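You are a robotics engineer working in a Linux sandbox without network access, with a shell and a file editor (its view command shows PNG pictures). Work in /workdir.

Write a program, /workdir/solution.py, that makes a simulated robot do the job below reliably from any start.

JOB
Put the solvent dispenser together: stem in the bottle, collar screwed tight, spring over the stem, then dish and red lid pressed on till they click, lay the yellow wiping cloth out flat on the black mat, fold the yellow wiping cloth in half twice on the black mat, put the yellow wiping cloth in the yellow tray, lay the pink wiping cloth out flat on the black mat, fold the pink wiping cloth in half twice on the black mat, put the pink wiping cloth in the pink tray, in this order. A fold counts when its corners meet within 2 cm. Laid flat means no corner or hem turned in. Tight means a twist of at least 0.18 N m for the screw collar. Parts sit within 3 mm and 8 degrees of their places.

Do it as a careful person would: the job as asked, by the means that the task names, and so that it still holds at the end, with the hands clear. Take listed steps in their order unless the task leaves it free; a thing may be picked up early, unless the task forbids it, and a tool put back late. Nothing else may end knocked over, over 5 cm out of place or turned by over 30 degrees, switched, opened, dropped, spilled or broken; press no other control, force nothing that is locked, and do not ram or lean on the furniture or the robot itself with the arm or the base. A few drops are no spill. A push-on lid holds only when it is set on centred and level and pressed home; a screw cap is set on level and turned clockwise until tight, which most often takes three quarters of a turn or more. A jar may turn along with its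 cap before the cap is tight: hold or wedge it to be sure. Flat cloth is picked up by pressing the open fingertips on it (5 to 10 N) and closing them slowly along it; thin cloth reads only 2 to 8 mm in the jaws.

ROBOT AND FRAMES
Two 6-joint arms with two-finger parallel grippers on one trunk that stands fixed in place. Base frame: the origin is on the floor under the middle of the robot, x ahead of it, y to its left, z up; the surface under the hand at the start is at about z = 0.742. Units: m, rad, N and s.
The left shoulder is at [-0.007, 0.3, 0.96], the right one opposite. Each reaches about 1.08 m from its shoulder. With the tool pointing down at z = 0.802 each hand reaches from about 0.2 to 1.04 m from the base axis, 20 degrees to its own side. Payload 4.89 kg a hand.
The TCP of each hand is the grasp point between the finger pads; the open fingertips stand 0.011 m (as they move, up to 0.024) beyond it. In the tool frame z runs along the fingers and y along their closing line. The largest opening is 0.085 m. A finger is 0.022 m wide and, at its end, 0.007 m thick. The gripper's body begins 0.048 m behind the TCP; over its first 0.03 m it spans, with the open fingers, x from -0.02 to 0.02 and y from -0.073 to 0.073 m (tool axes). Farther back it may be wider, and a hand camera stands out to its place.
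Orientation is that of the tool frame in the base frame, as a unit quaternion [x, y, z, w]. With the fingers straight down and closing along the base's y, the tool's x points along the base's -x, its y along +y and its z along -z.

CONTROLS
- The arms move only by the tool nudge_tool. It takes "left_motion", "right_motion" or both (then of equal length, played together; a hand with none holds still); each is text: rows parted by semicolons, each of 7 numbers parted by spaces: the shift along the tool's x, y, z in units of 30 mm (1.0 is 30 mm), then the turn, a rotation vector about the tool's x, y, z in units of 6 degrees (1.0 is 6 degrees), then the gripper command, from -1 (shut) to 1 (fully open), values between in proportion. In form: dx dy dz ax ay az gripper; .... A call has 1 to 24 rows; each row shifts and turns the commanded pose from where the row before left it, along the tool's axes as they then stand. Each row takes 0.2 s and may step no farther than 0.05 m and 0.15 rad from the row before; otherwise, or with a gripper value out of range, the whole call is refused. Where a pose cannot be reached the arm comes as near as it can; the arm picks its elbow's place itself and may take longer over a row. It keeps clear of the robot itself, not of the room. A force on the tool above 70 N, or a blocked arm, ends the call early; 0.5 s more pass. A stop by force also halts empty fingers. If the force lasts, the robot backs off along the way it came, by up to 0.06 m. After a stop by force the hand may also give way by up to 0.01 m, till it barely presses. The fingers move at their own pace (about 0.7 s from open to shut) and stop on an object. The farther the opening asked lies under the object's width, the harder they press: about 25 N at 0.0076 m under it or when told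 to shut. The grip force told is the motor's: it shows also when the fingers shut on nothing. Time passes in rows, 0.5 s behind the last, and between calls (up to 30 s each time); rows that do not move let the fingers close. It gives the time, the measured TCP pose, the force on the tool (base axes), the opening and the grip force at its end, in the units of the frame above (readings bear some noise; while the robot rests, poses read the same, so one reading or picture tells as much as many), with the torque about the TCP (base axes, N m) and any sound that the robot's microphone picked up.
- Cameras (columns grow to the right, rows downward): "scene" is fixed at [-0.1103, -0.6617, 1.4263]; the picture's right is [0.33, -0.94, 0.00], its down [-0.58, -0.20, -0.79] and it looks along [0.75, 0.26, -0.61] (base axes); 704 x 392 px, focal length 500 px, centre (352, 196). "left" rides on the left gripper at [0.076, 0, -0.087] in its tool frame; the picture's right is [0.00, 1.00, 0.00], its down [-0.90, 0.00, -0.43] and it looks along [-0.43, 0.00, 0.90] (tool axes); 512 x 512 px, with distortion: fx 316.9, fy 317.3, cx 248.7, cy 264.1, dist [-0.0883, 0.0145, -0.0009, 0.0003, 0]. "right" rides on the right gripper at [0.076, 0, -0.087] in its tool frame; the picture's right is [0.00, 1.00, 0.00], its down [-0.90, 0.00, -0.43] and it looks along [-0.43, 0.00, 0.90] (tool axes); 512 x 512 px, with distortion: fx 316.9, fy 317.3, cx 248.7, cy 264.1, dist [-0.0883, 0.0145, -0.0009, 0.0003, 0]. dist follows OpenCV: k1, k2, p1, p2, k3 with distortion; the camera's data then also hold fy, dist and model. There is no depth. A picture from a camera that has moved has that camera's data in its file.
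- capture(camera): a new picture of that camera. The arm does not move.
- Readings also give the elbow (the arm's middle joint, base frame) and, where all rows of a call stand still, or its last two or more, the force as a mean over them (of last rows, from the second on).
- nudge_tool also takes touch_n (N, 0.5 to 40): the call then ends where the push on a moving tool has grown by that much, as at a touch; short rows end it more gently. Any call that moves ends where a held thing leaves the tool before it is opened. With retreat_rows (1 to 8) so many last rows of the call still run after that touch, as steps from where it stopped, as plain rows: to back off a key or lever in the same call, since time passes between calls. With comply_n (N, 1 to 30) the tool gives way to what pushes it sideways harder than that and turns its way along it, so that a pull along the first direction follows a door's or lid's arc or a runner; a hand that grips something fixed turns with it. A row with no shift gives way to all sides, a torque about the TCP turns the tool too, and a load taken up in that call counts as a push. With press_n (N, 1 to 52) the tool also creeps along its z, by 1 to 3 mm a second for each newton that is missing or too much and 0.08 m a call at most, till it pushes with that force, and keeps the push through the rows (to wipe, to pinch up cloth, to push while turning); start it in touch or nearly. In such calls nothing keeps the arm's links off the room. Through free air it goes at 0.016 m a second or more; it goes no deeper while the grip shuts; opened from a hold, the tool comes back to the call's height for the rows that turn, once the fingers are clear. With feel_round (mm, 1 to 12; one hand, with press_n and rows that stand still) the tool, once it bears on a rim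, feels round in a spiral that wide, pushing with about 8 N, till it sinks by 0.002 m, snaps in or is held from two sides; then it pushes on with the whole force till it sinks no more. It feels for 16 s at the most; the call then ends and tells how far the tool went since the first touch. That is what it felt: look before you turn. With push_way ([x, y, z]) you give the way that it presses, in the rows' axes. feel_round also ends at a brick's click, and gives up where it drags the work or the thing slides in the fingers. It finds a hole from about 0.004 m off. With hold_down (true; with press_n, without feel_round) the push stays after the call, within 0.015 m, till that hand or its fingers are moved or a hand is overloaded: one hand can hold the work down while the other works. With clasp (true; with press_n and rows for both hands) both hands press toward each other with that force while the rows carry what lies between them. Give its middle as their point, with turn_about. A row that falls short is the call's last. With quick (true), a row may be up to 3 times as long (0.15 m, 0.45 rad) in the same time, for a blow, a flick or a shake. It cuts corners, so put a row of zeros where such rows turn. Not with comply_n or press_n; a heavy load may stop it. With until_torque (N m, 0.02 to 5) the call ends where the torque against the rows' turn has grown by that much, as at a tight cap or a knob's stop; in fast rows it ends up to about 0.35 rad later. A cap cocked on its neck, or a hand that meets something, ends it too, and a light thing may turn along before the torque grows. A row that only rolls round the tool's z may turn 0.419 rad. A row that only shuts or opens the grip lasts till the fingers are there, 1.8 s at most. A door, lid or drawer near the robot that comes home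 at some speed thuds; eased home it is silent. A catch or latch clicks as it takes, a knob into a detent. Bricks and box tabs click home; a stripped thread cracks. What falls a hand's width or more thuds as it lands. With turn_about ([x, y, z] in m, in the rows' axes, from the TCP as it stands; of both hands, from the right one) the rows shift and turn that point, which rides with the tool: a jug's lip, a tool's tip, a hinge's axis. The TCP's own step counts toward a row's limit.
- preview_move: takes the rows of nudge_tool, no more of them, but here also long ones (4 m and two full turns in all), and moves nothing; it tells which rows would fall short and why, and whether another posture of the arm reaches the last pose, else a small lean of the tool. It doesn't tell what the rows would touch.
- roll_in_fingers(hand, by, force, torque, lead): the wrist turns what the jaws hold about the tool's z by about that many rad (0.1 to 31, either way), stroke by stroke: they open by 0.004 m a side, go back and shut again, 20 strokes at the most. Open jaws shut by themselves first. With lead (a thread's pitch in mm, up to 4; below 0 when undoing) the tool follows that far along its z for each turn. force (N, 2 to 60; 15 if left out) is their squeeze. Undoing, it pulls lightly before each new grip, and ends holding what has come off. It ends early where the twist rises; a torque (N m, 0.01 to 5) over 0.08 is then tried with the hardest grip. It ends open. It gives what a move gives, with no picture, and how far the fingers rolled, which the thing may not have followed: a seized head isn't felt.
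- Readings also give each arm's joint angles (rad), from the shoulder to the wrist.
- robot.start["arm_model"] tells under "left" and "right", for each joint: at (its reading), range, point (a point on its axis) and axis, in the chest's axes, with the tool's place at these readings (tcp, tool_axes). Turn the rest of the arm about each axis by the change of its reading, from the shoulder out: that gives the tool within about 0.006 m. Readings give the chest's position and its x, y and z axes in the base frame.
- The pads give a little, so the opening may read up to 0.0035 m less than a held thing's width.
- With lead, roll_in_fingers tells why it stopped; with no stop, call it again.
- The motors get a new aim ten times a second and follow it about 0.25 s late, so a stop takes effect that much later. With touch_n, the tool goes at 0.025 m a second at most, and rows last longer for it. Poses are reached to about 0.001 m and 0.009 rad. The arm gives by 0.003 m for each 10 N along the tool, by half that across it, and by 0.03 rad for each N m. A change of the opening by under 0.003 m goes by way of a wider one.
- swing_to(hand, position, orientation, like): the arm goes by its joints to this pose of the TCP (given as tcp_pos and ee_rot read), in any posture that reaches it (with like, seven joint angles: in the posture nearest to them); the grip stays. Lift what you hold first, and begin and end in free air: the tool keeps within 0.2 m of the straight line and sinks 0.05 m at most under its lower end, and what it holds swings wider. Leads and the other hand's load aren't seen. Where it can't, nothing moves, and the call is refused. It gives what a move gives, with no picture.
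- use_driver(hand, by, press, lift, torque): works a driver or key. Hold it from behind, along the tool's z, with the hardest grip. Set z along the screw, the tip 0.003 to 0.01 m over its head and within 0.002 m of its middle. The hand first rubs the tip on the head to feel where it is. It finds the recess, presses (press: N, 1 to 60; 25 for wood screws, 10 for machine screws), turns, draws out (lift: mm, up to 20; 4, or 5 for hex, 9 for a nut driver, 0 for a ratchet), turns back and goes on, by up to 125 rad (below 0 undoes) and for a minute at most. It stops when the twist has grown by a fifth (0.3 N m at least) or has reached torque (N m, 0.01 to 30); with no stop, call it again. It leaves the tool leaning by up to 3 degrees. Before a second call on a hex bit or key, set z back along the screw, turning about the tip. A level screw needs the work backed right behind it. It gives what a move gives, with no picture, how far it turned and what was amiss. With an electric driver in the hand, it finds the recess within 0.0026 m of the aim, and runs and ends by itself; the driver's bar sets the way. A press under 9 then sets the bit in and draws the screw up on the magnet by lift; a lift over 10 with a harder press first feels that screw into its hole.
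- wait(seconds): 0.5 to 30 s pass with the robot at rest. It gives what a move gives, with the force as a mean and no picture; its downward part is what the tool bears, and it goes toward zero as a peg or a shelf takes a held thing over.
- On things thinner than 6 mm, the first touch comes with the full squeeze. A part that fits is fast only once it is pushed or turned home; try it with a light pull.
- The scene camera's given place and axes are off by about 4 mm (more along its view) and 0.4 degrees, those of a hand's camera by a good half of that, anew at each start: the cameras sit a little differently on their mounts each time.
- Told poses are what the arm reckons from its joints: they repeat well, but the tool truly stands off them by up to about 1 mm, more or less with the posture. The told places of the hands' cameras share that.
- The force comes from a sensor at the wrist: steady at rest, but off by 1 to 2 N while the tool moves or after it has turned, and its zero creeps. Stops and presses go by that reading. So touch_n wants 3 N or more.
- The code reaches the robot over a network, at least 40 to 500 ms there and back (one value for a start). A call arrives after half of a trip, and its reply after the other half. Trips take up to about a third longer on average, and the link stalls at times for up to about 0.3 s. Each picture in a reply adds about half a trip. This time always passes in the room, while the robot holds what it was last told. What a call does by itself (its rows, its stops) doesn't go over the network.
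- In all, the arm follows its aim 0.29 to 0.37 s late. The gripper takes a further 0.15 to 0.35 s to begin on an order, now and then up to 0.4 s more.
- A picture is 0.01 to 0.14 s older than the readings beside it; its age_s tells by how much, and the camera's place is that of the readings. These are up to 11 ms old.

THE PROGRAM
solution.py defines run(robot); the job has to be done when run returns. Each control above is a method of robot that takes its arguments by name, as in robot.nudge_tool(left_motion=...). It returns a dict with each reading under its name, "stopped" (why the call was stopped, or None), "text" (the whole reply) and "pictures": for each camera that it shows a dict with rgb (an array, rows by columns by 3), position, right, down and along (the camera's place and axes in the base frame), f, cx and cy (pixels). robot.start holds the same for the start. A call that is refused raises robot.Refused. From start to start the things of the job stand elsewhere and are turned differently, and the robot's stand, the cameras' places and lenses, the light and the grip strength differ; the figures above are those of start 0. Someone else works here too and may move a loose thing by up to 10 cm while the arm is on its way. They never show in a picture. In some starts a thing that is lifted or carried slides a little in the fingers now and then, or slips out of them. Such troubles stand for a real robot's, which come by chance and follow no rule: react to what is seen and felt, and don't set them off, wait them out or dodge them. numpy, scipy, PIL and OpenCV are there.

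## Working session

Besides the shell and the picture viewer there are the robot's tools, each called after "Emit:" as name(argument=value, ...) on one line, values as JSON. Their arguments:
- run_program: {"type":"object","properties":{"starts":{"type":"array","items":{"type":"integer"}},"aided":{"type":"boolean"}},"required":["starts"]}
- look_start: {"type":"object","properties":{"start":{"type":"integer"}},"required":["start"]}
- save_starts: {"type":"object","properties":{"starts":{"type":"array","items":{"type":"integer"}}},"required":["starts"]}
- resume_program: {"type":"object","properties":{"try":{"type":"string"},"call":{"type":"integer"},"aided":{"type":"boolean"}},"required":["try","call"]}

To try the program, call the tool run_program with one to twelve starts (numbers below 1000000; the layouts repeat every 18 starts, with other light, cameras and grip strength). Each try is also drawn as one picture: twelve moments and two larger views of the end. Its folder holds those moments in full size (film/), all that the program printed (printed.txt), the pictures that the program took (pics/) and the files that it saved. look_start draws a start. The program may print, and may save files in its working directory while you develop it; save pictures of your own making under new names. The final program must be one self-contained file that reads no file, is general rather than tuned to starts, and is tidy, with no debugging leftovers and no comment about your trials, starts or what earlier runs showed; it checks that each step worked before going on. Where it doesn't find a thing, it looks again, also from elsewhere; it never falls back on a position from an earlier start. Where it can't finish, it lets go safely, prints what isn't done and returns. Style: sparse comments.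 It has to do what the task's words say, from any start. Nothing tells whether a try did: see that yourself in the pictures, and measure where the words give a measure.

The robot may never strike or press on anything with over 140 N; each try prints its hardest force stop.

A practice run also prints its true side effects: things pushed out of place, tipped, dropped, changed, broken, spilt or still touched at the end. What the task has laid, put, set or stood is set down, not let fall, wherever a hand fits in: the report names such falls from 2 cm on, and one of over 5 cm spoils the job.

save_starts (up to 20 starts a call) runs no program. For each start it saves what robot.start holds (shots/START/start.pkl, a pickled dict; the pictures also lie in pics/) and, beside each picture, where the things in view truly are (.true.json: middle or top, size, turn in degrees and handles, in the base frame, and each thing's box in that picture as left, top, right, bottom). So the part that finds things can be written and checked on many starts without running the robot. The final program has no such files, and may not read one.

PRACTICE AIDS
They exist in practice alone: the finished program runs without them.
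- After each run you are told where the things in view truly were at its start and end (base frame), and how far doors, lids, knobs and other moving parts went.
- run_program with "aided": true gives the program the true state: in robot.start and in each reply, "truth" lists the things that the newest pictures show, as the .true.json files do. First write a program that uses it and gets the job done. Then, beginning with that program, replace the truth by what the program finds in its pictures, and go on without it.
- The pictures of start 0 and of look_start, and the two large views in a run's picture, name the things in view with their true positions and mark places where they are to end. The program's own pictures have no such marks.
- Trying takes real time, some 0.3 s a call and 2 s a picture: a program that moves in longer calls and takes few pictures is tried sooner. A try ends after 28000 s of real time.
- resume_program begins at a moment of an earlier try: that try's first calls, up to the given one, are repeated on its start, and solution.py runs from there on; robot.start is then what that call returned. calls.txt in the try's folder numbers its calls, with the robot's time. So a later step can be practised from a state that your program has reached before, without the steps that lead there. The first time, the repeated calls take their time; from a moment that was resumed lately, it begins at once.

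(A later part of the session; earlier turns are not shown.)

Emit:
run_program(starts=[1035,1036,1037,1038,1039,1040,1041,1042,1043,1044,1045,1046], aided=true)

```text
start 1035: the program ran to its end; ended at 1031 s after 592 calls; force stops 0; side effects: none; picture: runs/036_start1035/film.png
truly, at the start (base frame, m): pump stem middle [0.755, -0.258, 0.752], turned -43.0 degrees; bronze spring middle [0.899, -0.166, 0.748], turned -139.0 degrees; screw collar middle [0.897, -0.518, 0.749], turned 4.0 degrees; steel dish middle [0.959, -0.31, 0.749], turned -174.0 degrees; red dust lid middle [0.711, -0.496, 0.75], turned 67.0 degrees; yellow wiping cloth middle [0.502, -0.092, 0.757], its own corners [[0.443, -0.008, 0.741], [0.44, -0.117, 0.741], [0.451, -0.162, 0.741], [0.629, -0.039, 0.741]], 33% lying open; black mat top [0.6, -0.385, 0.742], turned -90.0 degrees; yellow tray top [0.529, -0.673, 0.744], turned -88.0 degrees; pink wiping cloth middle [0.78, -0.055, 0.76], its own corners [[0.782, -0.056, 0.741], [0.773, -0.139, 0.761], [0.761, -0.094, 0.81], [0.81, 0.056, 0.741]], 28% lying open; pink tray top [0.751, -0.675, 0.744], turned -82.0 degrees; brass thumb nut middle [0.545, 0.117, 0.748], turned -90.0 degrees; brass thumb nut middle [0.607, 0.117, 0.748], turned -90.0 degrees; mist hood middle [0.545, 0.178, 0.765], turned -90.0 degrees; mist hood middle [0.607, 0.178, 0.765], turned -90.0 degrees; red link plug middle [0.67, 0.18, 0.752], turned -90.0 degrees; mist hood middle [0.545, 0.24, 0.765], turned -90.0 degrees
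truly, at the end (base frame, m): bronze spring middle [0.842, -0.385, 0.846], turned -135.0 degrees; screw collar middle [0.842, -0.384, 0.829], turned -101.0 degrees; steel dish middle [0.842, -0.384, 0.866], turned -174.0 degrees; red dust lid middle [0.842, -0.384, 0.871], turned 75.0 degrees; yellow wiping cloth middle [0.529, -0.668, 0.749], its own corners [[0.584, -0.604, 0.755], [0.588, -0.597, 0.745], [0.588, -0.593, 0.747], [0.582, -0.594, 0.749]], 26% lying open; black mat top [0.6, -0.385, 0.742], turned -90.0 degrees; yellow tray top [0.529, -0.673, 0.744], turned -88.0 degrees; pink wiping cloth middle [0.748, -0.671, 0.75], its own corners [[0.799, -0.594, 0.751], [0.787, -0.598, 0.747], [0.795, -0.588, 0.759], [0.797, -0.604, 0.76]], 26% lying open; pink tray top [0.751, -0.675, 0.744], turned -82.0 degrees; mist hood middle [0.545, 0.178, 0.765], turned -90.0 degrees; brass thumb nut middle [0.545, 0.117, 0.748], turned -90.0 degrees; yellow tray middle [0.529, -0.673, 0.755], turned -88.0 degrees; pink tray middle [0.751, -0.675, 0.755], turned -82.0 degrees; second left small parts cabinet drawer middle [0.206, -0.992, 1.075], slid to 0.0 (shut 0.0, open 0.125); third left small parts cabinet drawer middle [0.206, -0.992, 1.002], slid to 0.0 (shut 0.0, open 0.125); bottom left small parts cabinet drawer middle [0.206, -0.992, 0.929], slid to 0.0 (shut 0.0, open 0.125)
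truly, parts that move: second left small parts cabinet drawer slides from 0 (shut) to 125 (open) mm: 0 at the start, 0 to 0 on the way, 0 at the end; third left small parts cabinet drawer slides from 0 (shut) to 125 (open) mm: 0 at the start, 0 to 0 on the way, 0 at the end; bottom left small parts cabinet drawer slides from 0 (shut) to 125 (open) mm: 0 at the start, 0 to 0 on the way, 0 at the end

start 1036: the program ran to its end; ended at 965 s after 502 calls; force stops 0; side effects: none; picture: runs/036_start1036/film.png
truly, at the start (base frame, m): pump stem middle [0.966, -0.236, 0.751], turned -5.0 degrees; bronze spring middle [0.997, -0.45, 0.748], turned -9.0 degrees; screw collar middle [0.945, -0.2, 0.749], turned 54.0 degrees; steel dish middle [0.884, -0.457, 0.749], turned -89.0 degrees; red dust lid middle [0.709, -0.404, 0.75], turned 123.0 degrees; yellow wiping cloth middle [0.512, -0.038, 0.755], its own corners [[0.474, 0.043, 0.746], [0.449, -0.056, 0.741], [0.458, -0.102, 0.746], [0.631, -0.005, 0.741]], 32% lying open; black mat top [0.6, -0.335, 0.742], turned -90.0 degrees; yellow tray top [0.535, -0.625, 0.744], turned -90.0 degrees; pink wiping cloth middle [0.814, 0.007, 0.757], its own corners [[0.823, -0.005, 0.741], [0.804, -0.101, 0.759], [0.785, 0.021, 0.788], [0.859, 0.104, 0.741]], 30% lying open; pink tray top [0.765, -0.632, 0.744], turned -90.0 degrees; yellow tray middle [0.535, -0.625, 0.755], turned -90.0 degrees; brass thumb nut middle [0.545, 0.167, 0.748], turned -90.0 degrees; brass thumb nut middle [0.607, 0.167, 0.748], turned -90.0 degrees; mist hood middle [0.545, 0.228, 0.765], turned -90.0 degrees; mist hood middle [0.607, 0.228, 0.765], turned -90.0 degrees; red link plug middle [0.67, 0.23, 0.752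], turned -90.0 degrees
truly, at the end (base frame, m): pump stem middle [0.843, -0.334, 0.807], turned -69.0 degrees; bronze spring middle [0.843, -0.334, 0.846], turned -11.0 degrees; screw collar middle [0.843, -0.334, 0.829], turned -119.0 degrees; steel dish middle [0.843, -0.334, 0.866], turned -89.0 degrees; red dust lid middle [0.843, -0.334, 0.871], turned 124.0 degrees; yellow wiping cloth middle [0.538, -0.622, 0.749], its own corners [[0.599, -0.566, 0.757], [0.604, -0.56, 0.745], [0.605, -0.557, 0.751], [0.601, -0.554, 0.756]], 25% lying open; black mat top [0.6, -0.335, 0.742], turned -90.0 degrees; yellow tray top [0.535, -0.625, 0.744], turned -90.0 degrees; pink wiping cloth middle [0.512, -0.367, 0.75], its own corners [[0.436, -0.202, 0.743], [0.518, -0.452, 0.753], [0.54, -0.45, 0.77], [0.679, -0.325, 0.744]], 53% lying open; pink tray top [0.765, -0.632, 0.744], turned -90.0 degrees; mist hood middle [0.545, 0.228, 0.765], turned -90.0 degrees; brass thumb nut middle [0.545, 0.167, 0.748], turned -90.0 degrees; mist hood middle [0.545, 0.29, 0.765], turned -90.0 degrees; mist hood middle [0.607, 0.228, 0.765], turned -90.0 degrees; brass thumb nut middle [0.607, 0.167, 0.748], turned -90.0 degrees; mist hood middle [0.607, 0.29, 0.765], turned -90.0 degrees
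Not done: the pink cloth, because there were too many attempts.

start 1037: the program ran to its end; ended at 1010 s after 531 calls; force stops 0; side effects: none; picture: runs/036_start1037/film.png
truly, at the start (base frame, m): pump stem middle [0.758, -0.508, 0.753], turned -168.0 degrees; bronze spring middle [0.851, -0.278, 0.748], turned 150.0 degrees; screw collar middle [0.928, -0.56, 0.749], turned 165.0 degrees; steel dish middle [0.947, -0.248, 0.749], turned -103.0 degrees; red dust lid middle [0.977, -0.449, 0.748], turned 175.0 degrees; yellow wiping cloth middle [0.564, -0.16, 0.755], its own corners [[0.463, -0.084, 0.741], [0.506, -0.182, 0.741], [0.521, -0.227, 0.751], [0.687, -0.096, 0.741]], 34% lying open; black mat top [0.65, -0.435, 0.742], turned -90.0 degrees; yellow tray top [0.571, -0.727, 0.744], turned -92.0 degrees; pink wiping cloth middle [0.832, -0.161, 0.757], its own corners [[0.818, -0.157, 0.741], [0.846, -0.251, 0.779], [0.805, -0.128, 0.757], [0.862, -0.065, 0.741]], 27% lying open; pink tray top [0.851, -0.736, 0.744], turned -89.0 degrees; brass thumb nut middle [0.595, 0.067, 0.748], turned -90.0 degrees; mist hood middle [0.595, 0.128, 0.765], turned -90.0 degrees; brass thumb nut middle [0.657, 0.067, 0.748], turned -90.0 degrees; mist hood middle [0.657, 0.128, 0.765], turned -90.0 degrees; mist hood middle [0.595, 0.19, 0.765], turned -90.0 degrees; mist hood middle [0.657, 0.19, 0.765], turned -90.0 degrees
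truly, at the end (base frame, m): bronze spring middle [0.894, -0.435, 0.846], turned -135.0 degrees; screw collar middle [0.894, -0.435, 0.829], turned -174.0 degrees; steel dish middle [0.894, -0.435, 0.866], turned -102.0 degrees; red dust lid middle [0.894, -0.435, 0.871], turned 145.0 degrees; yellow wiping cloth middle [0.569, -0.726, 0.749], its own corners [[0.626, -0.665, 0.754], [0.633, -0.661, 0.745], [0.633, -0.657, 0.748], [0.628, -0.653, 0.75]], 26% lying open; black mat top [0.65, -0.435, 0.742], turned -90.0 degrees; yellow tray top [0.571, -0.727, 0.744], turned -92.0 degrees; pink wiping cloth middle [0.708, -0.412, 0.748], its own corners [[0.629, -0.475, 0.747], [0.657, -0.558, 0.753], [0.598, -0.32, 0.751], [0.747, -0.243, 0.754]], 53% lying open; pink tray top [0.851, -0.736, 0.744], turned -89.0 degrees; yellow tray middle [0.571, -0.727, 0.755], turned -92.0 degrees; second left small parts cabinet drawer middle [0.256, -1.042, 1.075], slid to 0.0 (shut 0.0, open 0.125); third left small parts cabinet drawer middle [0.256, -1.042, 1.002], slid to 0.0 (shut 0.0, open 0.125); bottom left small parts cabinet drawer middle [0.256, -1.042, 0.929], slid to 0.0 (shut 0.0, open 0.125)
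truly, parts that move: bottom left small parts cabinet drawer slides from 0 (shut) to 125 (open) mm: 0 at the start, 0 to 0 on the way, 0 at the end; third left small parts cabinet drawer slides from 0 (shut) to 125 (open) mm: 0 at the start, 0 to 0 on the way, 0 at the end; second left small parts cabinet drawer slides from 0 (shut) to 125 (open) mm: 0 at the start, 0 to 0 on the way, 0 at the end
Not done: the pink cloth, because there were too many attempts.

start 1038: the program ran to its end; ended at 960 s after 517 calls; force stops 0; side effects: none; picture: runs/036_start1038/film.png
truly, at the start (base frame, m): pump stem middle [0.806, -0.478, 0.751], turned 121.0 degrees; bronze spring middle [0.92, -0.534, 0.748], turned 40.0 degrees; screw collar middle [0.628, -0.343, 0.751], turned -56.0 degrees; steel dish middle [0.612, -0.486, 0.751], turned -76.0 degrees; red dust lid middle [0.712, -0.364, 0.75], turned -106.0 degrees; yellow wiping cloth middle [0.459, -0.08, 0.754], its own corners [[0.452, 0.01, 0.741], [0.397, -0.068, 0.741], [0.378, -0.126, 0.741], [0.603, -0.094, 0.741]], 37% lying open; black mat top [0.55, -0.385, 0.742], turned -90.0 degrees; yellow tray top [0.484, -0.671, 0.744], turned -86.0 degrees; pink wiping cloth middle [0.749, -0.081, 0.758], its own corners [[0.754, -0.092, 0.741], [0.725, -0.173, 0.778], [0.752, -0.132, 0.781], [0.82, -0.001, 0.741]], 29% lying open; pink tray top [0.753, -0.684, 0.744], turned -84.0 degrees; yellow tray middle [0.484, -0.671, 0.755], turned -86.0 degrees; brass thumb nut middle [0.495, 0.117, 0.748], turned -90.0 degrees; brass thumb nut middle [0.557, 0.117, 0.748], turned -90.0 degrees; mist hood middle [0.495, 0.178, 0.765], turned -90.0 degrees; mist hood middle [0.557, 0.178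, 0.765], turned -90.0 degrees
truly, at the end (base frame, m): pump stem middle [0.793, -0.384, 0.807], turned 43.0 degrees; bronze spring middle [0.792, -0.385, 0.846], turned 42.0 degrees; screw collar middle [0.792, -0.384, 0.829], turned -134.0 degrees; steel dish middle [0.793, -0.384, 0.866], turned -76.0 degrees; red dust lid middle [0.793, -0.384, 0.871], turned -105.0 degrees; yellow wiping cloth middle [0.482, -0.667, 0.749], its own corners [[0.536, -0.591, 0.75], [0.528, -0.591, 0.752], [0.537, -0.604, 0.759], [0.534, -0.593, 0.745]], 26% lying open; black mat top [0.55, -0.385, 0.742], turned -90.0 degrees; yellow tray top [0.484, -0.671, 0.744], turned -86.0 degrees; pink wiping cloth middle [0.669, -0.098, 0.759], its own corners [[0.671, -0.067, 0.741], [0.637, -0.148, 0.741], [0.701, -0.047, 0.741], [0.702, -0.046, 0.745]], 21% lying open; pink tray top [0.753, -0.684, 0.744], turned -84.0 degrees; yellow tray middle [0.484, -0.671, 0.755], turned -86.0 degrees; pink tray middle [0.753, -0.684, 0.755], turned -84.0 degrees
truly, parts that move: bottom left small parts cabinet drawer slides from 0 (shut) to 125 (open) mm: 0 at the start, 0 to 0 on the way, 0 at the end; third left small parts cabinet drawer slides from 0 (shut) to 125 (open) mm: 0 at the start, 0 to 0 on the way, 0 at the end; second left small parts cabinet drawer slides from 0 (shut) to 125 (open) mm: 0 at the start, 0 to 0 on the way, 0 at the end
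Not done: the pink cloth, because there were too many attempts.

start 1039: the program ran to its end; ended at 974 s after 459 calls; force stops 0; side effects: none; picture: runs/036_start1039/film.png
truly, at the start (base frame, m): pump stem middle [0.886, -0.233, 0.751], turned 169.0 degrees; bronze spring middle [0.777, -0.287, 0.748], turned -23.0 degrees; screw collar middle [0.829, -0.593, 0.749], turned -56.0 degrees; steel dish middle [0.874, -0.338, 0.749], turned 174.0 degrees; red dust lid middle [0.926, -0.456, 0.748], turned 153.0 degrees; yellow wiping cloth middle [0.513, -0.213, 0.756], its own corners [[0.465, -0.128, 0.746], [0.452, -0.229, 0.741], [0.46, -0.273, 0.749], [0.643, -0.163, 0.741]], 34% lying open; black mat top [0.55, -0.485, 0.742], turned -90.0 degrees; yellow tray top [0.485, -0.771, 0.744], turned -93.0 degrees; pink wiping cloth middle [0.765, -0.183, 0.762], its own corners [[0.783, -0.186, 0.746], [0.797, -0.268, 0.764], [0.741, -0.188, 0.799], [0.791, -0.073, 0.741]], 27% lying open; pink tray top [0.731, -0.778, 0.744], turned -83.0 degrees; mist hood middle [0.557, 0.078, 0.765], turned -90.0 degrees; brass thumb nut middle [0.557, 0.017, 0.748], turned -90.0 degrees; mist hood middle [0.495, 0.078, 0.765], turned -90.0 degrees; brass thumb nut middle [0.495, 0.017, 0.748], turned -90.0 degrees; red link plug middle [0.62, 0.08, 0.752], turned -90.0 degrees; blue battery cell middle [0.7, 0.014, 0.753], turned -90.0 degrees
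truly, at the end (base frame, m): bronze spring middle [0.79, -0.486, 0.846], turned 69.0 degrees; screw collar middle [0.791, -0.485, 0.829], turned -132.0 degrees; steel dish middle [0.791, -0.485, 0.866], turned 174.0 degrees; red dust lid middle [0.791, -0.485, 0.871], turned 150.0 degrees; yellow wiping cloth middle [0.478, -0.805, 0.748], its own corners [[0.551, -0.74, 0.749], [0.532, -0.739, 0.752], [0.537, -0.75, 0.759], [0.549, -0.739, 0.745]], 27% lying open; black mat top [0.55, -0.485, 0.742], turned -90.0 degrees; yellow tray top [0.483, -0.808, 0.744], turned -94.0 degrees; pink wiping cloth middle [0.606, -0.469, 0.748], its own corners [[0.653, -0.283, 0.741], [0.474, -0.479, 0.753], [0.59, -0.647, 0.744], [0.516, -0.45, 0.744]], 54% lying open; pink tray top [0.731, -0.778, 0.744], turned -83.0 degrees; mist hood middle [0.557, 0.078, 0.765], turned -90.0 degrees; brass thumb nut middle [0.495, 0.017, 0.748], turned -90.0 degrees; brass thumb nut middle [0.557, 0.017, 0.748], turned -90.0 degrees; yellow tray middle [0.483, -0.808, 0.755], turned -94.0 degrees; blue battery cell middle [0.7, 0.014, 0.753], turned -90.0 degrees; pink tray middle [0.731, -0.778, 0.755], turned -83.0 degrees
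truly, parts that move: bottom left small parts cabinet drawer slides from 0 (shut) to 125 (open) mm: 0 at the start, 0 to 0 on the way, 0 at the end; third left small parts cabinet drawer slides from 0 (shut) to 125 (open) mm: 0 at the start, 0 to 0 on the way, 0 at the end; second left small parts cabinet drawer slides from 0 (shut) to 125 (open) mm: 0 at the start, 0 to 0 on the way, 0 at the end
Not done: the pink cloth, because there were too many attempts.

start 1040: the program ran to its end; ended at 986 s after 534 calls; force stops 0; side effects: none; picture: runs/036_start1040/film.png
truly, at the start (base frame, m): pump stem middle [0.914, -0.482, 0.751], turned 78.0 degrees; bronze spring middle [0.821, -0.152, 0.748], turned -155.0 degrees; screw collar middle [0.81, -0.49, 0.749], turned -11.0 degrees; steel dish middle [0.67, -0.419, 0.751], turned 97.0 degrees; red dust lid middle [0.903, -0.339, 0.748], turned 122.0 degrees; yellow wiping cloth middle [0.486, -0.076, 0.756], its own corners [[0.433, 0.012, 0.741], [0.424, -0.098, 0.741], [0.433, -0.153, 0.741], [0.613, -0.033, 0.741]], 34% lying open; black mat top [0.55, -0.385, 0.742], turned -90.0 degrees; yellow tray top [0.473, -0.68, 0.744], turned -88.0 degrees; pink wiping cloth middle [0.791, -0.041, 0.759], its own corners [[0.775, -0.026, 0.741], [0.786, -0.127, 0.765], [0.745, -0.029, 0.79], [0.856, 0.05, 0.741]], 29% lying open; pink tray top [0.74, -0.693, 0.744], turned -90.0 degrees; brass thumb nut middle [0.557, 0.117, 0.748], turned -90.0 degrees; brass thumb nut middle [0.495, 0.117, 0.748], turned -90.0 degrees; yellow tray middle [0.473, -0.68, 0.755], turned -88.0 degrees; mist hood middle [0.557, 0.178, 0.765], turned -90.0 degrees; mist hood middle [0.495, 0.178, 0.765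], turned -90.0 degrees; blue battery cell middle [0.7, 0.114, 0.753], turned -90.0 degrees
truly, at the end (base frame, m): pump stem middle [0.794, -0.384, 0.807], turned 30.0 degrees; bronze spring middle [0.794, -0.384, 0.846], turned -77.0 degrees; screw collar middle [0.794, -0.383, 0.829], turned -118.0 degrees; steel dish middle [0.794, -0.384, 0.866], turned 97.0 degrees; red dust lid middle [0.794, -0.384, 0.871], turned 137.0 degrees; yellow wiping cloth middle [0.451, -0.411, 0.75], its own corners [[0.413, -0.41, 0.759], [0.46, -0.484, 0.743], [0.4, -0.24, 0.743], [0.612, -0.368, 0.746]], 51% lying open; black mat top [0.55, -0.385, 0.742], turned -90.0 degrees; yellow tray top [0.473, -0.68, 0.744], turned -88.0 degrees; pink wiping cloth middle [0.791, -0.041, 0.759], its own corners [[0.775, -0.026, 0.741], [0.786, -0.127, 0.765], [0.745, -0.029, 0.79], [0.856, 0.05, 0.741]], 29% lying open; pink tray top [0.74, -0.693, 0.744], turned -90.0 degrees; mist hood middle [0.495, 0.178, 0.765], turned -90.0 degrees; mist hood middle [0.495, 0.24, 0.765], turned -90.0 degrees; mist hood middle [0.557, 0.178, 0.765], turned -90.0 degrees; brass thumb nut middle [0.495, 0.117, 0.748], turned -90.0 degrees; mist hood middle [0.557, 0.24, 0.765], turned -90.0 degrees; brass thumb nut middle [0.557, 0.117, 0.748], turned -90.0 degrees
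Not done: the yellow cloth, the pink cloth, because there were too many attempts.

start 1041: the program ran to its end; ended at 197 s after 112 calls; force stops 0; side effects: wk bottle tipped; picture: runs/036_start1041/film.png
truly, at the start (base frame, m): pump stem middle [0.95, -0.528, 0.751], turned 20.0 degrees; bronze spring middle [0.947, -0.264, 0.748], turned 61.0 degrees; screw collar middle [0.701, -0.339, 0.751], turned -132.0 degrees; steel dish middle [0.968, -0.388, 0.749], turned 108.0 degrees; red dust lid middle [0.938, -0.144, 0.748], turned 168.0 degrees; yellow wiping cloth middle [0.583, -0.073, 0.759], its own corners [[0.542, 0.02, 0.743], [0.521, -0.088, 0.741], [0.52, -0.124, 0.744], [0.708, -0.033, 0.741]], 31% lying open; black mat top [0.65, -0.385, 0.742], turned -90.0 degrees; yellow tray top [0.585, -0.675, 0.744], turned -90.0 degrees; pink wiping cloth middle [0.84, -0.13, 0.76], its own corners [[0.828, -0.137, 0.741], [0.889, -0.222, 0.754], [0.812, -0.146, 0.797], [0.873, -0.043, 0.741]], 26% lying open; pink tray top [0.8, -0.675, 0.744], turned -90.0 degrees; yellow tray middle [0.585, -0.675, 0.755], turned -90.0 degrees; mist hood middle [0.595, 0.178, 0.765], turned -90.0 degrees; brass thumb nut middle [0.595, 0.117, 0.748], turned -90.0 degrees; mist hood middle [0.657, 0.178, 0.765], turned -90.0 degrees; mist hood middle [0.595, 0.24, 0.765], turned -90.0 degrees; brass thumb nut middle [0.657, 0.117, 0.748], turned -90.0 degrees
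truly, at the end (base frame, m): pump stem middle [0.951, -0.304, 0.766], turned 136.0 degrees; bronze spring middle [1.003, -0.261, 0.748], turned 168.0 degrees; screw collar middle [0.966, -0.288, 0.767], turned 136.0 degrees; steel dish middle [1.058, -0.395, 0.749], turned -81.0 degrees; red dust lid middle [0.938, -0.144, 0.748], turned 168.0 degrees; yellow wiping cloth middle [0.583, -0.073, 0.759], its own corners [[0.542, 0.02, 0.743], [0.521, -0.088, 0.741], [0.52, -0.124, 0.744], [0.708, -0.033, 0.741]], 31% lying open; black mat top [0.65, -0.385, 0.742], turned -90.0 degrees; yellow tray top [0.585, -0.675, 0.744], turned -90.0 degrees; pink wiping cloth middle [0.84, -0.13, 0.76], its own corners [[0.828, -0.137, 0.741], [0.889, -0.222, 0.754], [0.812, -0.146, 0.797], [0.873, -0.043, 0.741]], 26% lying open; pink tray top [0.8, -0.675, 0.744], turned -90.0 degrees; mist hood middle [0.595, 0.178, 0.765], turned -90.0 degrees; mist hood middle [0.595, 0.24, 0.765], turned -90.0 degrees; brass thumb nut middle [0.595, 0.117, 0.748], turned -90.0 degrees; mist hood middle [0.657, 0.178, 0.765], turned -90.0 degrees; yellow tray middle [0.585, -0.675, 0.755], turned -90.0 degrees; mist hood middle [0.657, 0.24, 0.765], turned -90.0 degrees
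Not done: the dispenser, the yellow cloth, the pink cloth, because a place is out of reach.

start 1042: the program ran to its end; ended at 1024 s after 611 calls; force stops 0; side effects: none; picture: runs/036_start1042/film.png
truly, at the start (base frame, m): pump stem middle [0.854, -0.094, 0.751], turned 73.0 degrees; bronze spring middle [0.636, -0.436, 0.75], turned -72.0 degrees; screw collar middle [0.89, -0.275, 0.749], turned -57.0 degrees; steel dish middle [0.833, -0.473, 0.749], turned 1.0 degrees; red dust lid middle [0.596, -0.332, 0.75], turned 159.0 degrees; yellow wiping cloth middle [0.474, -0.085, 0.759], its own corners [[0.424, 0.01, 0.741], [0.405, -0.097, 0.741], [0.416, -0.129, 0.746], [0.61, -0.068, 0.741]], 33% lying open; black mat top [0.55, -0.385, 0.742], turned -90.0 degrees; yellow tray top [0.49, -0.689, 0.744], turned -93.0 degrees; pink wiping cloth middle [0.71, -0.056, 0.76], its own corners [[0.725, -0.058, 0.741], [0.709, -0.159, 0.753], [0.675, -0.044, 0.793], [0.741, 0.047, 0.741]], 28% lying open; pink tray top [0.737, -0.678, 0.744], turned -92.0 degrees; brass thumb nut middle [0.557, 0.117, 0.748], turned -90.0 degrees; brass thumb nut middle [0.495, 0.117, 0.748], turned -90.0 degrees; mist hood middle [0.557, 0.178, 0.765], turned -90.0 degrees; yellow tray middle [0.49, -0.689, 0.755], turned -93.0 degrees; mist hood middle [0.495, 0.178, 0.765], turned -90.0 degrees; blue battery cell middle [0.7, 0.114, 0.753], turned -90.0 degrees
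truly, at the end (base frame, m): bronze spring middle [0.794, -0.385, 0.846], turned -74.0 degrees; screw collar middle [0.795, -0.385, 0.829], turned -162.0 degrees; steel dish middle [0.795, -0.385, 0.866], turned 0.0 degrees; red dust lid middle [0.795, -0.385, 0.871], turned 166.0 degrees; yellow wiping cloth middle [0.597, -0.354, 0.75], its own corners [[0.555, -0.358, 0.746], [0.626, -0.181, 0.759], [0.442, -0.331, 0.743], [0.575, -0.513, 0.753]], 58% lying open; black mat top [0.55, -0.385, 0.742], turned -90.0 degrees; yellow tray top [0.49, -0.689, 0.744], turned -93.0 degrees; pink wiping cloth middle [0.71, -0.056, 0.76], its own corners [[0.725, -0.058, 0.741], [0.709, -0.159, 0.753], [0.675, -0.044, 0.793], [0.741, 0.047, 0.741]], 28% lying open; pink tray top [0.737, -0.678, 0.744], turned -92.0 degrees; yellow tray middle [0.49, -0.689, 0.755], turned -93.0 degrees; pink tray middle [0.737, -0.678, 0.755], turned -92.0 degrees
Not done: the yellow cloth, the pink cloth, because there were too many attempts.

start 1043: the program ran to its end; ended at 988 s after 506 calls; force stops 0; side effects: none; picture: runs/036_start1043/film.png
truly, at the start (base frame, m): pump stem middle [0.817, -0.562, 0.751], turned -87.0 degrees; bronze spring middle [0.646, -0.609, 0.75], turned -8.0 degrees; screw collar middle [0.89, -0.396, 0.749], turned 42.0 degrees; steel dish middle [0.581, -0.414, 0.751], turned -16.0 degrees; red dust lid middle [0.626, -0.521, 0.75], turned -3.0 degrees; yellow wiping cloth middle [0.476, -0.198, 0.756], its own corners [[0.4, -0.097, 0.741], [0.411, -0.216, 0.741], [0.428, -0.259, 0.761], [0.605, -0.145, 0.741]], 35% lying open; black mat top [0.55, -0.485, 0.742], turned -90.0 degrees; yellow tray top [0.484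, -0.775, 0.744], turned -93.0 degrees; pink wiping cloth middle [0.737, -0.158, 0.757], its own corners [[0.73, -0.154, 0.741], [0.735, -0.26, 0.779], [0.706, -0.153, 0.781], [0.791, -0.094, 0.741]], 27% lying open; pink tray top [0.722, -0.776, 0.744], turned -82.0 degrees; mist hood middle [0.495, 0.078, 0.765], turned -90.0 degrees; mist hood middle [0.557, 0.078, 0.765], turned -90.0 degrees; brass thumb nut middle [0.495, 0.017, 0.748], turned -90.0 degrees; mist hood middle [0.495, 0.14, 0.765], turned -90.0 degrees; brass thumb nut middle [0.557, 0.017, 0.748], turned -90.0 degrees; mist hood middle [0.557, 0.14, 0.765], turned -90.0 degrees
truly, at the end (base frame, m): bronze spring middle [0.788, -0.481, 0.846], turned -8.0 degrees; screw collar middle [0.789, -0.481, 0.829], turned -69.0 degrees; steel dish middle [0.788, -0.48, 0.866], turned -12.0 degrees; red dust lid middle [0.788, -0.48, 0.871], turned -3.0 degrees; yellow wiping cloth middle [0.513, -0.483, 0.746], its own corners [[0.648, -0.617, 0.749], [0.635, -0.349, 0.743], [0.4, -0.351, 0.748], [0.381, -0.611, 0.743]], 89% lying open; black mat top [0.55, -0.485, 0.742], turned -90.0 degrees; yellow tray top [0.484, -0.775, 0.744], turned -93.0 degrees; pink wiping cloth middle [0.737, -0.158, 0.757], its own corners [[0.73, -0.154, 0.741], [0.735, -0.26, 0.779], [0.706, -0.153, 0.781], [0.791, -0.094, 0.741]], 27% lying open; pink tray top [0.722, -0.776, 0.744], turned -82.0 degrees; mist hood middle [0.495, 0.078, 0.765], turned -90.0 degrees; mist hood middle [0.557, 0.14, 0.765], turned -90.0 degrees; mist hood middle [0.557, 0.078, 0.765], turned -90.0 degrees; brass thumb nut middle [0.495, 0.017, 0.748], turned -90.0 degrees; brass thumb nut middle [0.557, 0.017, 0.748], turned -90.0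 degrees; red link plug middle [0.62, 0.08, 0.752], turned -90.0 degrees; yellow tray middle [0.484, -0.775, 0.755], turned -93.0 degrees
Not done: the yellow cloth, the pink cloth, because there were too many attempts.

start 1044: the program ran to its end; ended at 970 s after 480 calls; force stops 0; side effects: none; picture: runs/036_start1044/film.png
truly, at the start (base frame, m): pump stem middle [0.967, -0.609, 0.751], turned 172.0 degrees; bronze spring middle [0.89, -0.495, 0.748], turned 4.0 degrees; screw collar middle [0.825, -0.502, 0.749], turned 12.0 degrees; steel dish middle [0.868, -0.578, 0.749], turned 90.0 degrees; red dust lid middle [0.947, -0.46, 0.748], turned 152.0 degrees; yellow wiping cloth middle [0.534, -0.106, 0.755], its own corners [[0.466, -0.011, 0.74], [0.477, -0.12, 0.741], [0.483, -0.166, 0.755], [0.662, -0.058, 0.741]], 33% lying open; black mat top [0.6, -0.435, 0.742], turned -90.0 degrees; yellow tray top [0.517, -0.729, 0.744], turned -86.0 degrees; pink wiping cloth middle [0.79, -0.099, 0.758], its own corners [[0.779, -0.095, 0.741], [0.834, -0.173, 0.779], [0.75, -0.104, 0.774], [0.823, -0.014, 0.741]], 25% lying open; pink tray top [0.766, -0.727, 0.744], turned -90.0 degrees; brass thumb nut middle [0.545, 0.067, 0.748], turned -90.0 degrees; brass thumb nut middle [0.607, 0.067, 0.748], turned -90.0 degrees; mist hood middle [0.545, 0.128, 0.765], turned -90.0 degrees; mist hood middle [0.607, 0.128, 0.765], turned -90.0 degrees; red link plug middle [0.67, 0.13, 0.752], turned -90.0 degrees; mist hood middle [0.545, 0.19, 0.765], turned -90.0 degrees
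truly, at the end (base frame, m): bronze spring middle [0.841, -0.435, 0.846], turned -85.0 degrees; screw collar middle [0.841, -0.435, 0.829], turned 152.0 degrees; steel dish middle [0.841, -0.435, 0.866], turned 95.0 degrees; red dust lid middle [0.841, -0.435, 0.871], turned 123.0 degrees; yellow wiping cloth middle [0.668, -0.384, 0.747], its own corners [[0.563, -0.301, 0.743], [0.675, -0.234, 0.741], [0.607, -0.476, 0.756], [0.606, -0.525, 0.757]], 56% lying open; black mat top [0.6, -0.435, 0.742], turned -90.0 degrees; yellow tray top [0.517, -0.729, 0.744], turned -86.0 degrees; pink wiping cloth middle [0.79, -0.099, 0.758], its own corners [[0.779, -0.095, 0.741], [0.834, -0.173, 0.779], [0.75, -0.104, 0.774], [0.823, -0.014, 0.741]], 25% lying open; pink tray top [0.766, -0.727, 0.744], turned -90.0 degrees; mist hood middle [0.545, 0.128, 0.765], turned -90.0 degrees; mist hood middle [0.545, 0.19, 0.765], turned -90.0 degrees; mist hood middle [0.607, 0.128, 0.765], turned -90.0 degrees; brass thumb nut middle [0.545, 0.067, 0.748], turned -90.0 degrees; mist hood middle [0.607, 0.19, 0.765], turned -90.0 degrees; yellow tray middle [0.517, -0.729, 0.755], turned -86.0 degrees; brass thumb nut middle [0.607, 0.067, 0.748], turned -90.0 degrees
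Not done: the yellow cloth, the pink cloth, because there were too many attempts.

start 1045: the program ran to its end; ended at 1037 s after 599 calls; force stops 0; side effects: none; picture: runs/036_start1045/film.png
truly, at the start (base frame, m): pump stem middle [0.771, -0.471, 0.751], turned 133.0 degrees; bronze spring middle [0.828, -0.275, 0.748], turned 158.0 degrees; screw collar middle [0.781, -0.147, 0.749], turned -117.0 degrees; steel dish middle [0.634, -0.402, 0.751], turned 28.0 degrees; red dust lid middle [0.896, -0.061, 0.748], turned 48.0 degrees; yellow wiping cloth middle [0.468, -0.056, 0.757], its own corners [[0.391, 0.037, 0.741], [0.408, -0.067, 0.741], [0.425, -0.113, 0.749], [0.597, -0.003, 0.741]], 33% lying open; black mat top [0.55, -0.335, 0.742], turned -90.0 degrees; yellow tray top [0.48, -0.623, 0.744], turned -98.0 degrees; pink wiping cloth middle [0.737, -0.014, 0.761], its own corners [[0.722, -0.013, 0.741], [0.788, -0.104, 0.754], [0.719, -0.009, 0.775], [0.736, 0.104, 0.741]], 28% lying open; pink tray top [0.699, -0.633, 0.744], turned -89.0 degrees; yellow tray middle [0.48, -0.623, 0.755], turned -98.0 degrees; brass thumb nut middle [0.557, 0.167, 0.748], turned -90.0 degrees; brass thumb nut middle [0.495, 0.167, 0.748], turned -90.0 degrees; mist hood middle [0.557, 0.228, 0.765], turned -90.0 degrees; mist hood middle [0.495, 0.228, 0.765], turned -90.0 degrees; pink tray middle [0.699, -0.633, 0.755], turned -89.0 degrees
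truly, at the end (base frame, m): pump stem middle [0.792, -0.334, 0.807], turned 21.0 degrees; bronze spring middle [0.792, -0.334, 0.846], turned -110.0 degrees; screw collar middle [0.792, -0.334, 0.829], turned -152.0 degrees; steel dish middle [0.792, -0.334, 0.866], turned 28.0 degrees; red dust lid middle [0.792, -0.334, 0.871], turned 50.0 degrees; yellow wiping cloth middle [0.482, -0.608, 0.749], its own corners [[0.546, -0.566, 0.753], [0.559, -0.544, 0.745], [0.56, -0.548, 0.747], [0.546, -0.551, 0.749]], 28% lying open; black mat top [0.55, -0.335, 0.742], turned -90.0 degrees; yellow tray top [0.48, -0.623, 0.744], turned -98.0 degrees; pink wiping cloth middle [0.495, -0.225, 0.748], its own corners [[0.555, -0.156, 0.743], [0.555, -0.157, 0.744], [0.545, -0.151, 0.759], [0.547, -0.165, 0.756]], 24% lying open; pink tray top [0.699, -0.633, 0.744], turned -89.0 degrees; mist hood middle [0.495, 0.228, 0.765], turned -90.0 degrees; brass thumb nut middle [0.495, 0.167, 0.748], turned -90.0 degrees; brass thumb nut middle [0.557, 0.167, 0.748], turned -90.0 degrees; yellow tray middle [0.48, -0.623, 0.755], turned -98.0 degrees; pink tray middle [0.699, -0.633, 0.755], turned -89.0 degrees; second left small parts cabinet drawer middle [0.156, -0.942, 1.075], slid to 0.0 (shut 0.0, open 0.125)
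truly, parts that move: bottom left small parts cabinet drawer slides from 0 (shut) to 125 (open) mm: 0 at the start, 0 to 0 on the way, 0 at the end; second left small parts cabinet drawer slides from 0 (shut) to 125 (open) mm: 0 at the start, 0 to 0 on the way, 0 at the end; third left small parts cabinet drawer slides from 0 (shut) to 125 (open) mm: 0 at the start, 0 to 0 on the way, 0 at the end
Not done: the pink cloth, because there were too many attempts.

start 1046: the program ran to its end; ended at 1048 s after 580 calls; force stops 1, the hardest at 70 N; side effects: none; picture: runs/036_start1046/film.png
truly, at the start (base frame, m): pump stem middle [0.82, -0.18, 0.751], turned -104.0 degrees; bronze spring middle [0.658, -0.367, 0.75], turned 87.0 degrees; screw collar middle [0.647, -0.287, 0.751], turned -83.0 degrees; steel dish middle [0.778, -0.498, 0.749], turned 168.0 degrees; red dust lid middle [0.89, -0.427, 0.748], turned -4.0 degrees; yellow wiping cloth middle [0.486, -0.091, 0.756], its own corners [[0.442, -0.006, 0.741], [0.424, -0.119, 0.741], [0.435, -0.161, 0.756], [0.616, -0.046, 0.741]], 34% lying open; black mat top [0.55, -0.385, 0.742], turned -90.0 degrees; yellow tray top [0.481, -0.678, 0.744], turned -96.0 degrees; pink wiping cloth middle [0.736, -0.08, 0.76], its own corners [[0.754, -0.104, 0.742], [0.727, -0.187, 0.764], [0.694, -0.107, 0.791], [0.793, 0.014, 0.741]], 27% lying open; pink tray top [0.729, -0.672, 0.744], turned -83.0 degrees; yellow tray middle [0.481, -0.678, 0.755], turned -96.0 degrees; brass thumb nut middle [0.557, 0.117, 0.748], turned -90.0 degrees; pink tray middle [0.729, -0.672, 0.755], turned -83.0 degrees; brass thumb nut middle [0.495, 0.117, 0.748], turned -90.0 degrees; mist hood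 middle [0.557, 0.178, 0.765], turned -90.0 degrees; blue battery cell middle [0.7, 0.114, 0.753], turned -90.0 degrees
truly, at the end (base frame, m): pump stem middle [0.791, -0.384, 0.807], turned -60.0 degrees; bronze spring middle [0.791, -0.384, 0.846], turned 86.0 degrees; screw collar middle [0.791, -0.384, 0.829], turned 120.0 degrees; steel dish middle [0.791, -0.384, 0.866], turned 169.0 degrees; red dust lid middle [0.791, -0.384, 0.871], turned -19.0 degrees; yellow wiping cloth middle [0.508, -0.378, 0.747], its own corners [[0.57, -0.306, 0.748], [0.569, -0.311, 0.743], [0.556, -0.326, 0.753], [0.566, -0.307, 0.754]], 26% lying open; black mat top [0.55, -0.385, 0.742], turned -90.0 degrees; yellow tray top [0.481, -0.678, 0.744], turned -96.0 degrees; pink wiping cloth middle [0.736, -0.08, 0.76], its own corners [[0.754, -0.104, 0.742], [0.727, -0.187, 0.764], [0.694, -0.107, 0.791], [0.793, 0.014, 0.741]], 27% lying open; pink tray top [0.729, -0.672, 0.744], turned -83.0 degrees; mist hood middle [0.495, 0.178, 0.765], turned -90.0 degrees; mist hood middle [0.495, 0.24, 0.765], turned -90.0 degrees; mist hood middle [0.557, 0.178, 0.765], turned -90.0 degrees; brass thumb nut middle [0.495, 0.117, 0.748], turned -90.0 degrees; mist hood middle [0.557, 0.24, 0.765], turned -90.0 degrees; brass thumb nut middle [0.557, 0.117, 0.748], turned -90.0 degrees
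Not done: the yellow cloth, the pink cloth, because there were too many attempts.
```

```bash
cd /workdir; python3 story.py 036
```

```text
start1035 LOST stem [DISPENSER DONE 219.0]
    (.33) PICK p3 lA rQ (.68) RELAY p3/2 (.94) unroll (.98) p3/2 F1 sc5.1 F2 mat 20/est15 sc9.5 tray 12/est10 [CLOTH DONE yellow 430.0]
    (.28) PICK p2 lA rA lA rQ- rQ (.53) RELAY p2/4 (.65) RELAY p2/3 (.68) PICK p3 lA rQ (.31) PICK p5 lA rA lA rQ (.62) RELAY p2/2 (.87) unroll (.96) RELAY p2/2 (.89) unroll (.96) p3/2 F1 sc4.1 F2 mat 19/est17 sc9.2 tray 16/est17 [CLOTH DONE pink 1024.1]
   
start1036 [DISPENSER DONE 209.4]
    (.32) PICK p4 lA rQ (.55) RELAY p2/2 (.97) unroll (.98) p2/2 F1 sc5.6 F2 mat 17/est18 sc9.6 tray 12/est12 [CLOTH DONE yellow 431.0]
    (.3) PICK p2 lA rQ (.53) RELAY p2/4 (.89) unroll (.99) p2/2 F1 sc4.0 F2 mat 17/est19 sc4.8 F2 sc4.4 F2 sc4.8 F2 sc4.8 F2 !!the folded pink cloth was not caught 701.3!! (.22) PICK miss (.23) PICK p2 lA rA lA rQ (.58) RELAY p2/4 (.49) RELAY p2/4 (.53) !!there were too many attempts 950.2!! !!there were too many attempts 959.5!!
start1037 [DISPENSER DONE 221.0]
    (.34) PICK p3 lA rQ (.64) RELAY p2/2 (.92) unroll (.98) p2/2 F1 sc3.9 F2 mat 20/est16 sc9.6 tray 12/est12 [CLOTH DONE yellow 449.7]
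    (.27) PICK p5 lA rQ !!k cloth was not carried to its place 538.8!! (.23) PICK p3 lA rQ- rQ (.47) RELAY p4/4 (.45) RELAY p6/4 (.48) PICK p2 lA !!k cloth was not carried to its place 782.2!! (.23) PICK p3 lA rQ (.43) PICK p2 lA rQ- rQ (.53) !!there were too many attempts 995.5!! !!there were too many attempts 1005.4!!
start1038 [DISPENSER DONE 206.6]
    (.37) PICK p4 lA rQ (.55) RELAY p2/3 (.91) unroll (.94) RELAY p2/2 (.93) unroll (.96) RELAY p2/2 (.95) unroll (1.0) p3/2 F1 sc3.6 F2 mat 8/est7 sc4.0 F2 sc5.1 F2 sc4.0 F2 !!ners of the yellow cloth do not meet 526.0!! (.26) PICK p2 lA rQ (.63) RELAY p2/2 (1.0) unroll (.98) p3/2 F1 !!ners of the yellow cloth do not meet 682.3!! (.53) PICK miss (.51) PICK p2 lA rQ (.57) RELAY p2/2 (.94) unroll (.96) p2/2 F1 sc5.5 F2 mat 15/est5 sc9.1 tray 16/est15 [CLOTH DONE yellow 918.8]
    (.29) PICK p2 !!k cloth was not carried to its place 943.4!! !!there were too many attempts 954.7!!
start1039 [DISPENSER DONE 251.8]
    (.34) PICK p4 lA rQ (.56) RELAY miss (.55) RELAY p3/2 (.93) unroll (.96) p3/3 F1 sc10.0 BEHIND F1 sc2.7 F1 sc3.2 BEHIND F1 !!ners of the yellow cloth do not meet 524.4!! (.5) PICK p2 lA rQ (.64) RELAY p2/3 (.9) unroll (.96) p2/2 F1 sc8.4 F2 mat 13/est14 sc8.4 tray 19/est18 [CLOTH DONE yellow 778.7]
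    (.27) PICK miss (.29) PICK p2 !!k cloth was not carried to its place 839.0!! (.14) PICK p3 lA rQ (.54) !!there were too many attempts 958.4!! !!there were too many attempts 968.0!!
start1040 [DISPENSER DONE 210.1]
    (.34) PICK p4 lA rQ (.53) RELAY p2/2 !!w cloth was not carried to its place 317.8!! (.28) PICK p3 lA rQ (.56) RELAY p2/3 (.56) RELAY p3/4 (.59) PICK p3 lA rA lA rQ (.54) RELAY p2/2 (.92) unroll (.97) RELAY p3/2 (.94) unroll (.98) p2/2 F1 sc3.6 F2 mat 39/est26 SETTLE sc4.5 F2 sc5.7 F2 mat 38/est40 !!ners of the yellow cloth do not meet 783.7!! (.26) PICK miss (.26) PICK miss (.25) PICK p2 lA rQ (.52) RELAY p2/4 (.52) RELAY p4/9 (.51) !!there were too many attempts 973.2!! !!there were too many attempts 982.0!!
start1041 LOST stem !!a place is out of reach 187.1!!
start1042 [DISPENSER DONE 213.2]
    (.33) PICK p4 lA rQ (.34) PICK p2 !!w cloth was not carried to its place 309.1!! (.28) PICK p2 lA rQ- rQ (.53) RELAY miss (.53) RELAY p2/3 (.95) unroll (.98) RELAY p2/2 (.93) unroll (.98) p2/2 F1 sc10.1 BEHIND F1 sc3.6 F2 mat 41/est121 SETTLE sc3.6 F2 sc4.0 F2 sc4.7 F2 sc5.5 F2 !!ners of the yellow cloth do not meet 652.8!! (.26) PICK p4 lA rQ (.54) RELAY p2/3 (.93) unroll (.98) p2/2 F1 sc4.4 F2 mat 24/est25 SETTLE sc2.5 F2 sc3.2 F2 sc3.2 F2 sc2.9 F2 !!ners of the yellow cloth do not meet 899.5!! (.19) PICK miss (.21) PICK p2 lA rQ (.58) !!there were too many attempts 1010.5!! !!there were too many attempts 1018.8!!
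start1043 [DISPENSER DONE 214.8]
    (.35) PICK p3 lA- lA rQ (.59) RELAY p2/2 (.95) unroll (.99) RELAY p2/2 (.87) unroll (.99) RELAY p2/3 (.95) unroll (.97) PICK p2 lA- lA- lA rQ (.78) RELAY p2/2 (.93) unroll (.99) RELAY p2/2 (.89) unroll (.98) RELAY p2/2 (.89) unroll (.98) PICK p2 lA rA !!w cloth was not carried to its place 794.9!! (.23) PICK p4 lA rQ (.47) RELAY p2/2 (.97) unroll (1.0) RELAY p2/2 (.89) !!there were too many attempts 975.5!! !!there were too many attempts 983.3!!
start1044 [DISPENSER DONE 274.4]
    (.33) PICK p4 lA rQ (.37) PICK p4 lA rQ (.28) PICK p4 lA rQ (.48) RELAY p2/2 (.94) unroll (.98) RELAY p2/2 (.92) unroll (1.0) RELAY p2/2 (.92) unroll (.99) p2/2 F1 sc4.9 F2 mat 28/est28 SETTLE sc8.9 F2 mat 28/est22 !!ners of the yellow cloth do not meet 793.5!! (.26) PICK p2 !!w cloth was not carried to its place 837.9!! (.22) PICK p6 lA rQ (.56) !!there were too many attempts 954.9!! !!there were too many attempts 964.3!!
start1045 [DISPENSER DONE 223.0]
    (.33) PICK p5 lA rQ (.59) RELAY p2/2 (.94) unroll (.98) p2/2 F1 sc5.3 F2 mat 9/est10 sc4.0 F2 sc4.8 F2 sc9.7 tray 26/est19 [CLOTH DONE yellow 457.1]
    (.28) PICK p4 lA rQ- rQ (.53) RELAY p2/3 (.95) p2/6 F1 !!orners of the pink cloth do not meet 617.0!! (.53) PICK miss (.52) PICK p2 lA rQ (.55) RELAY p2/2 !!k cloth was not carried to its place 745.6!! (.29) PICK p2 !!k cloth was not carried to its place 780.2!! (.24) PICK p4 lA rQ (.57) RELAY p2/2 (.9) unroll (.98) p2/2 F1 sc4.0 F2 mat 11/est11 sc4.0 F2 sc4.4 F2 sc3.5 F2 sc4.0 F2 !!rners of the pink cloth do not meet 1022.4!! !!there were too many attempts 1031.5!!
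start1046 [DISPENSER DONE 203.9]
    (.34) PICK p4 lA rQ (.67) RELAY p2/2 (.96) unroll (.97) p2/2 F1 sc4.0 F2 mat 14/est14 sc10.4 tray 20/est22 !!loth does not lie folded in its tray 419.7!! (.26) PICK p4 lA !!w cloth was not carried to its place 493.9!! (.19) PICK p2 lA rQ (.6) PICK miss (.61) RELAY miss (.59) RELAY p3/2 (.84) unroll (.94) RELAY p2/2 (.93) unroll (.98) p2/2 F1 sc10.0 BEHIND F1 sc4.8 F2 mat 35/est26 SETTLE sc8.0 F2 !!ners of the yellow cloth do not meet 799.6!! (.27) PICK p2 lA rQ (.6) RELAY p2/2 (.93) unroll (.96) p2/2 F1 sc5.6 F2 mat 22/est37 SETTLE sc2.8 F2 sc4.0 F2 sc6.0 F2 mat 24/est32 !!ers of the yellow cloth do not meet 1034.4!! !!there were too many attempts 1043.4!!
```

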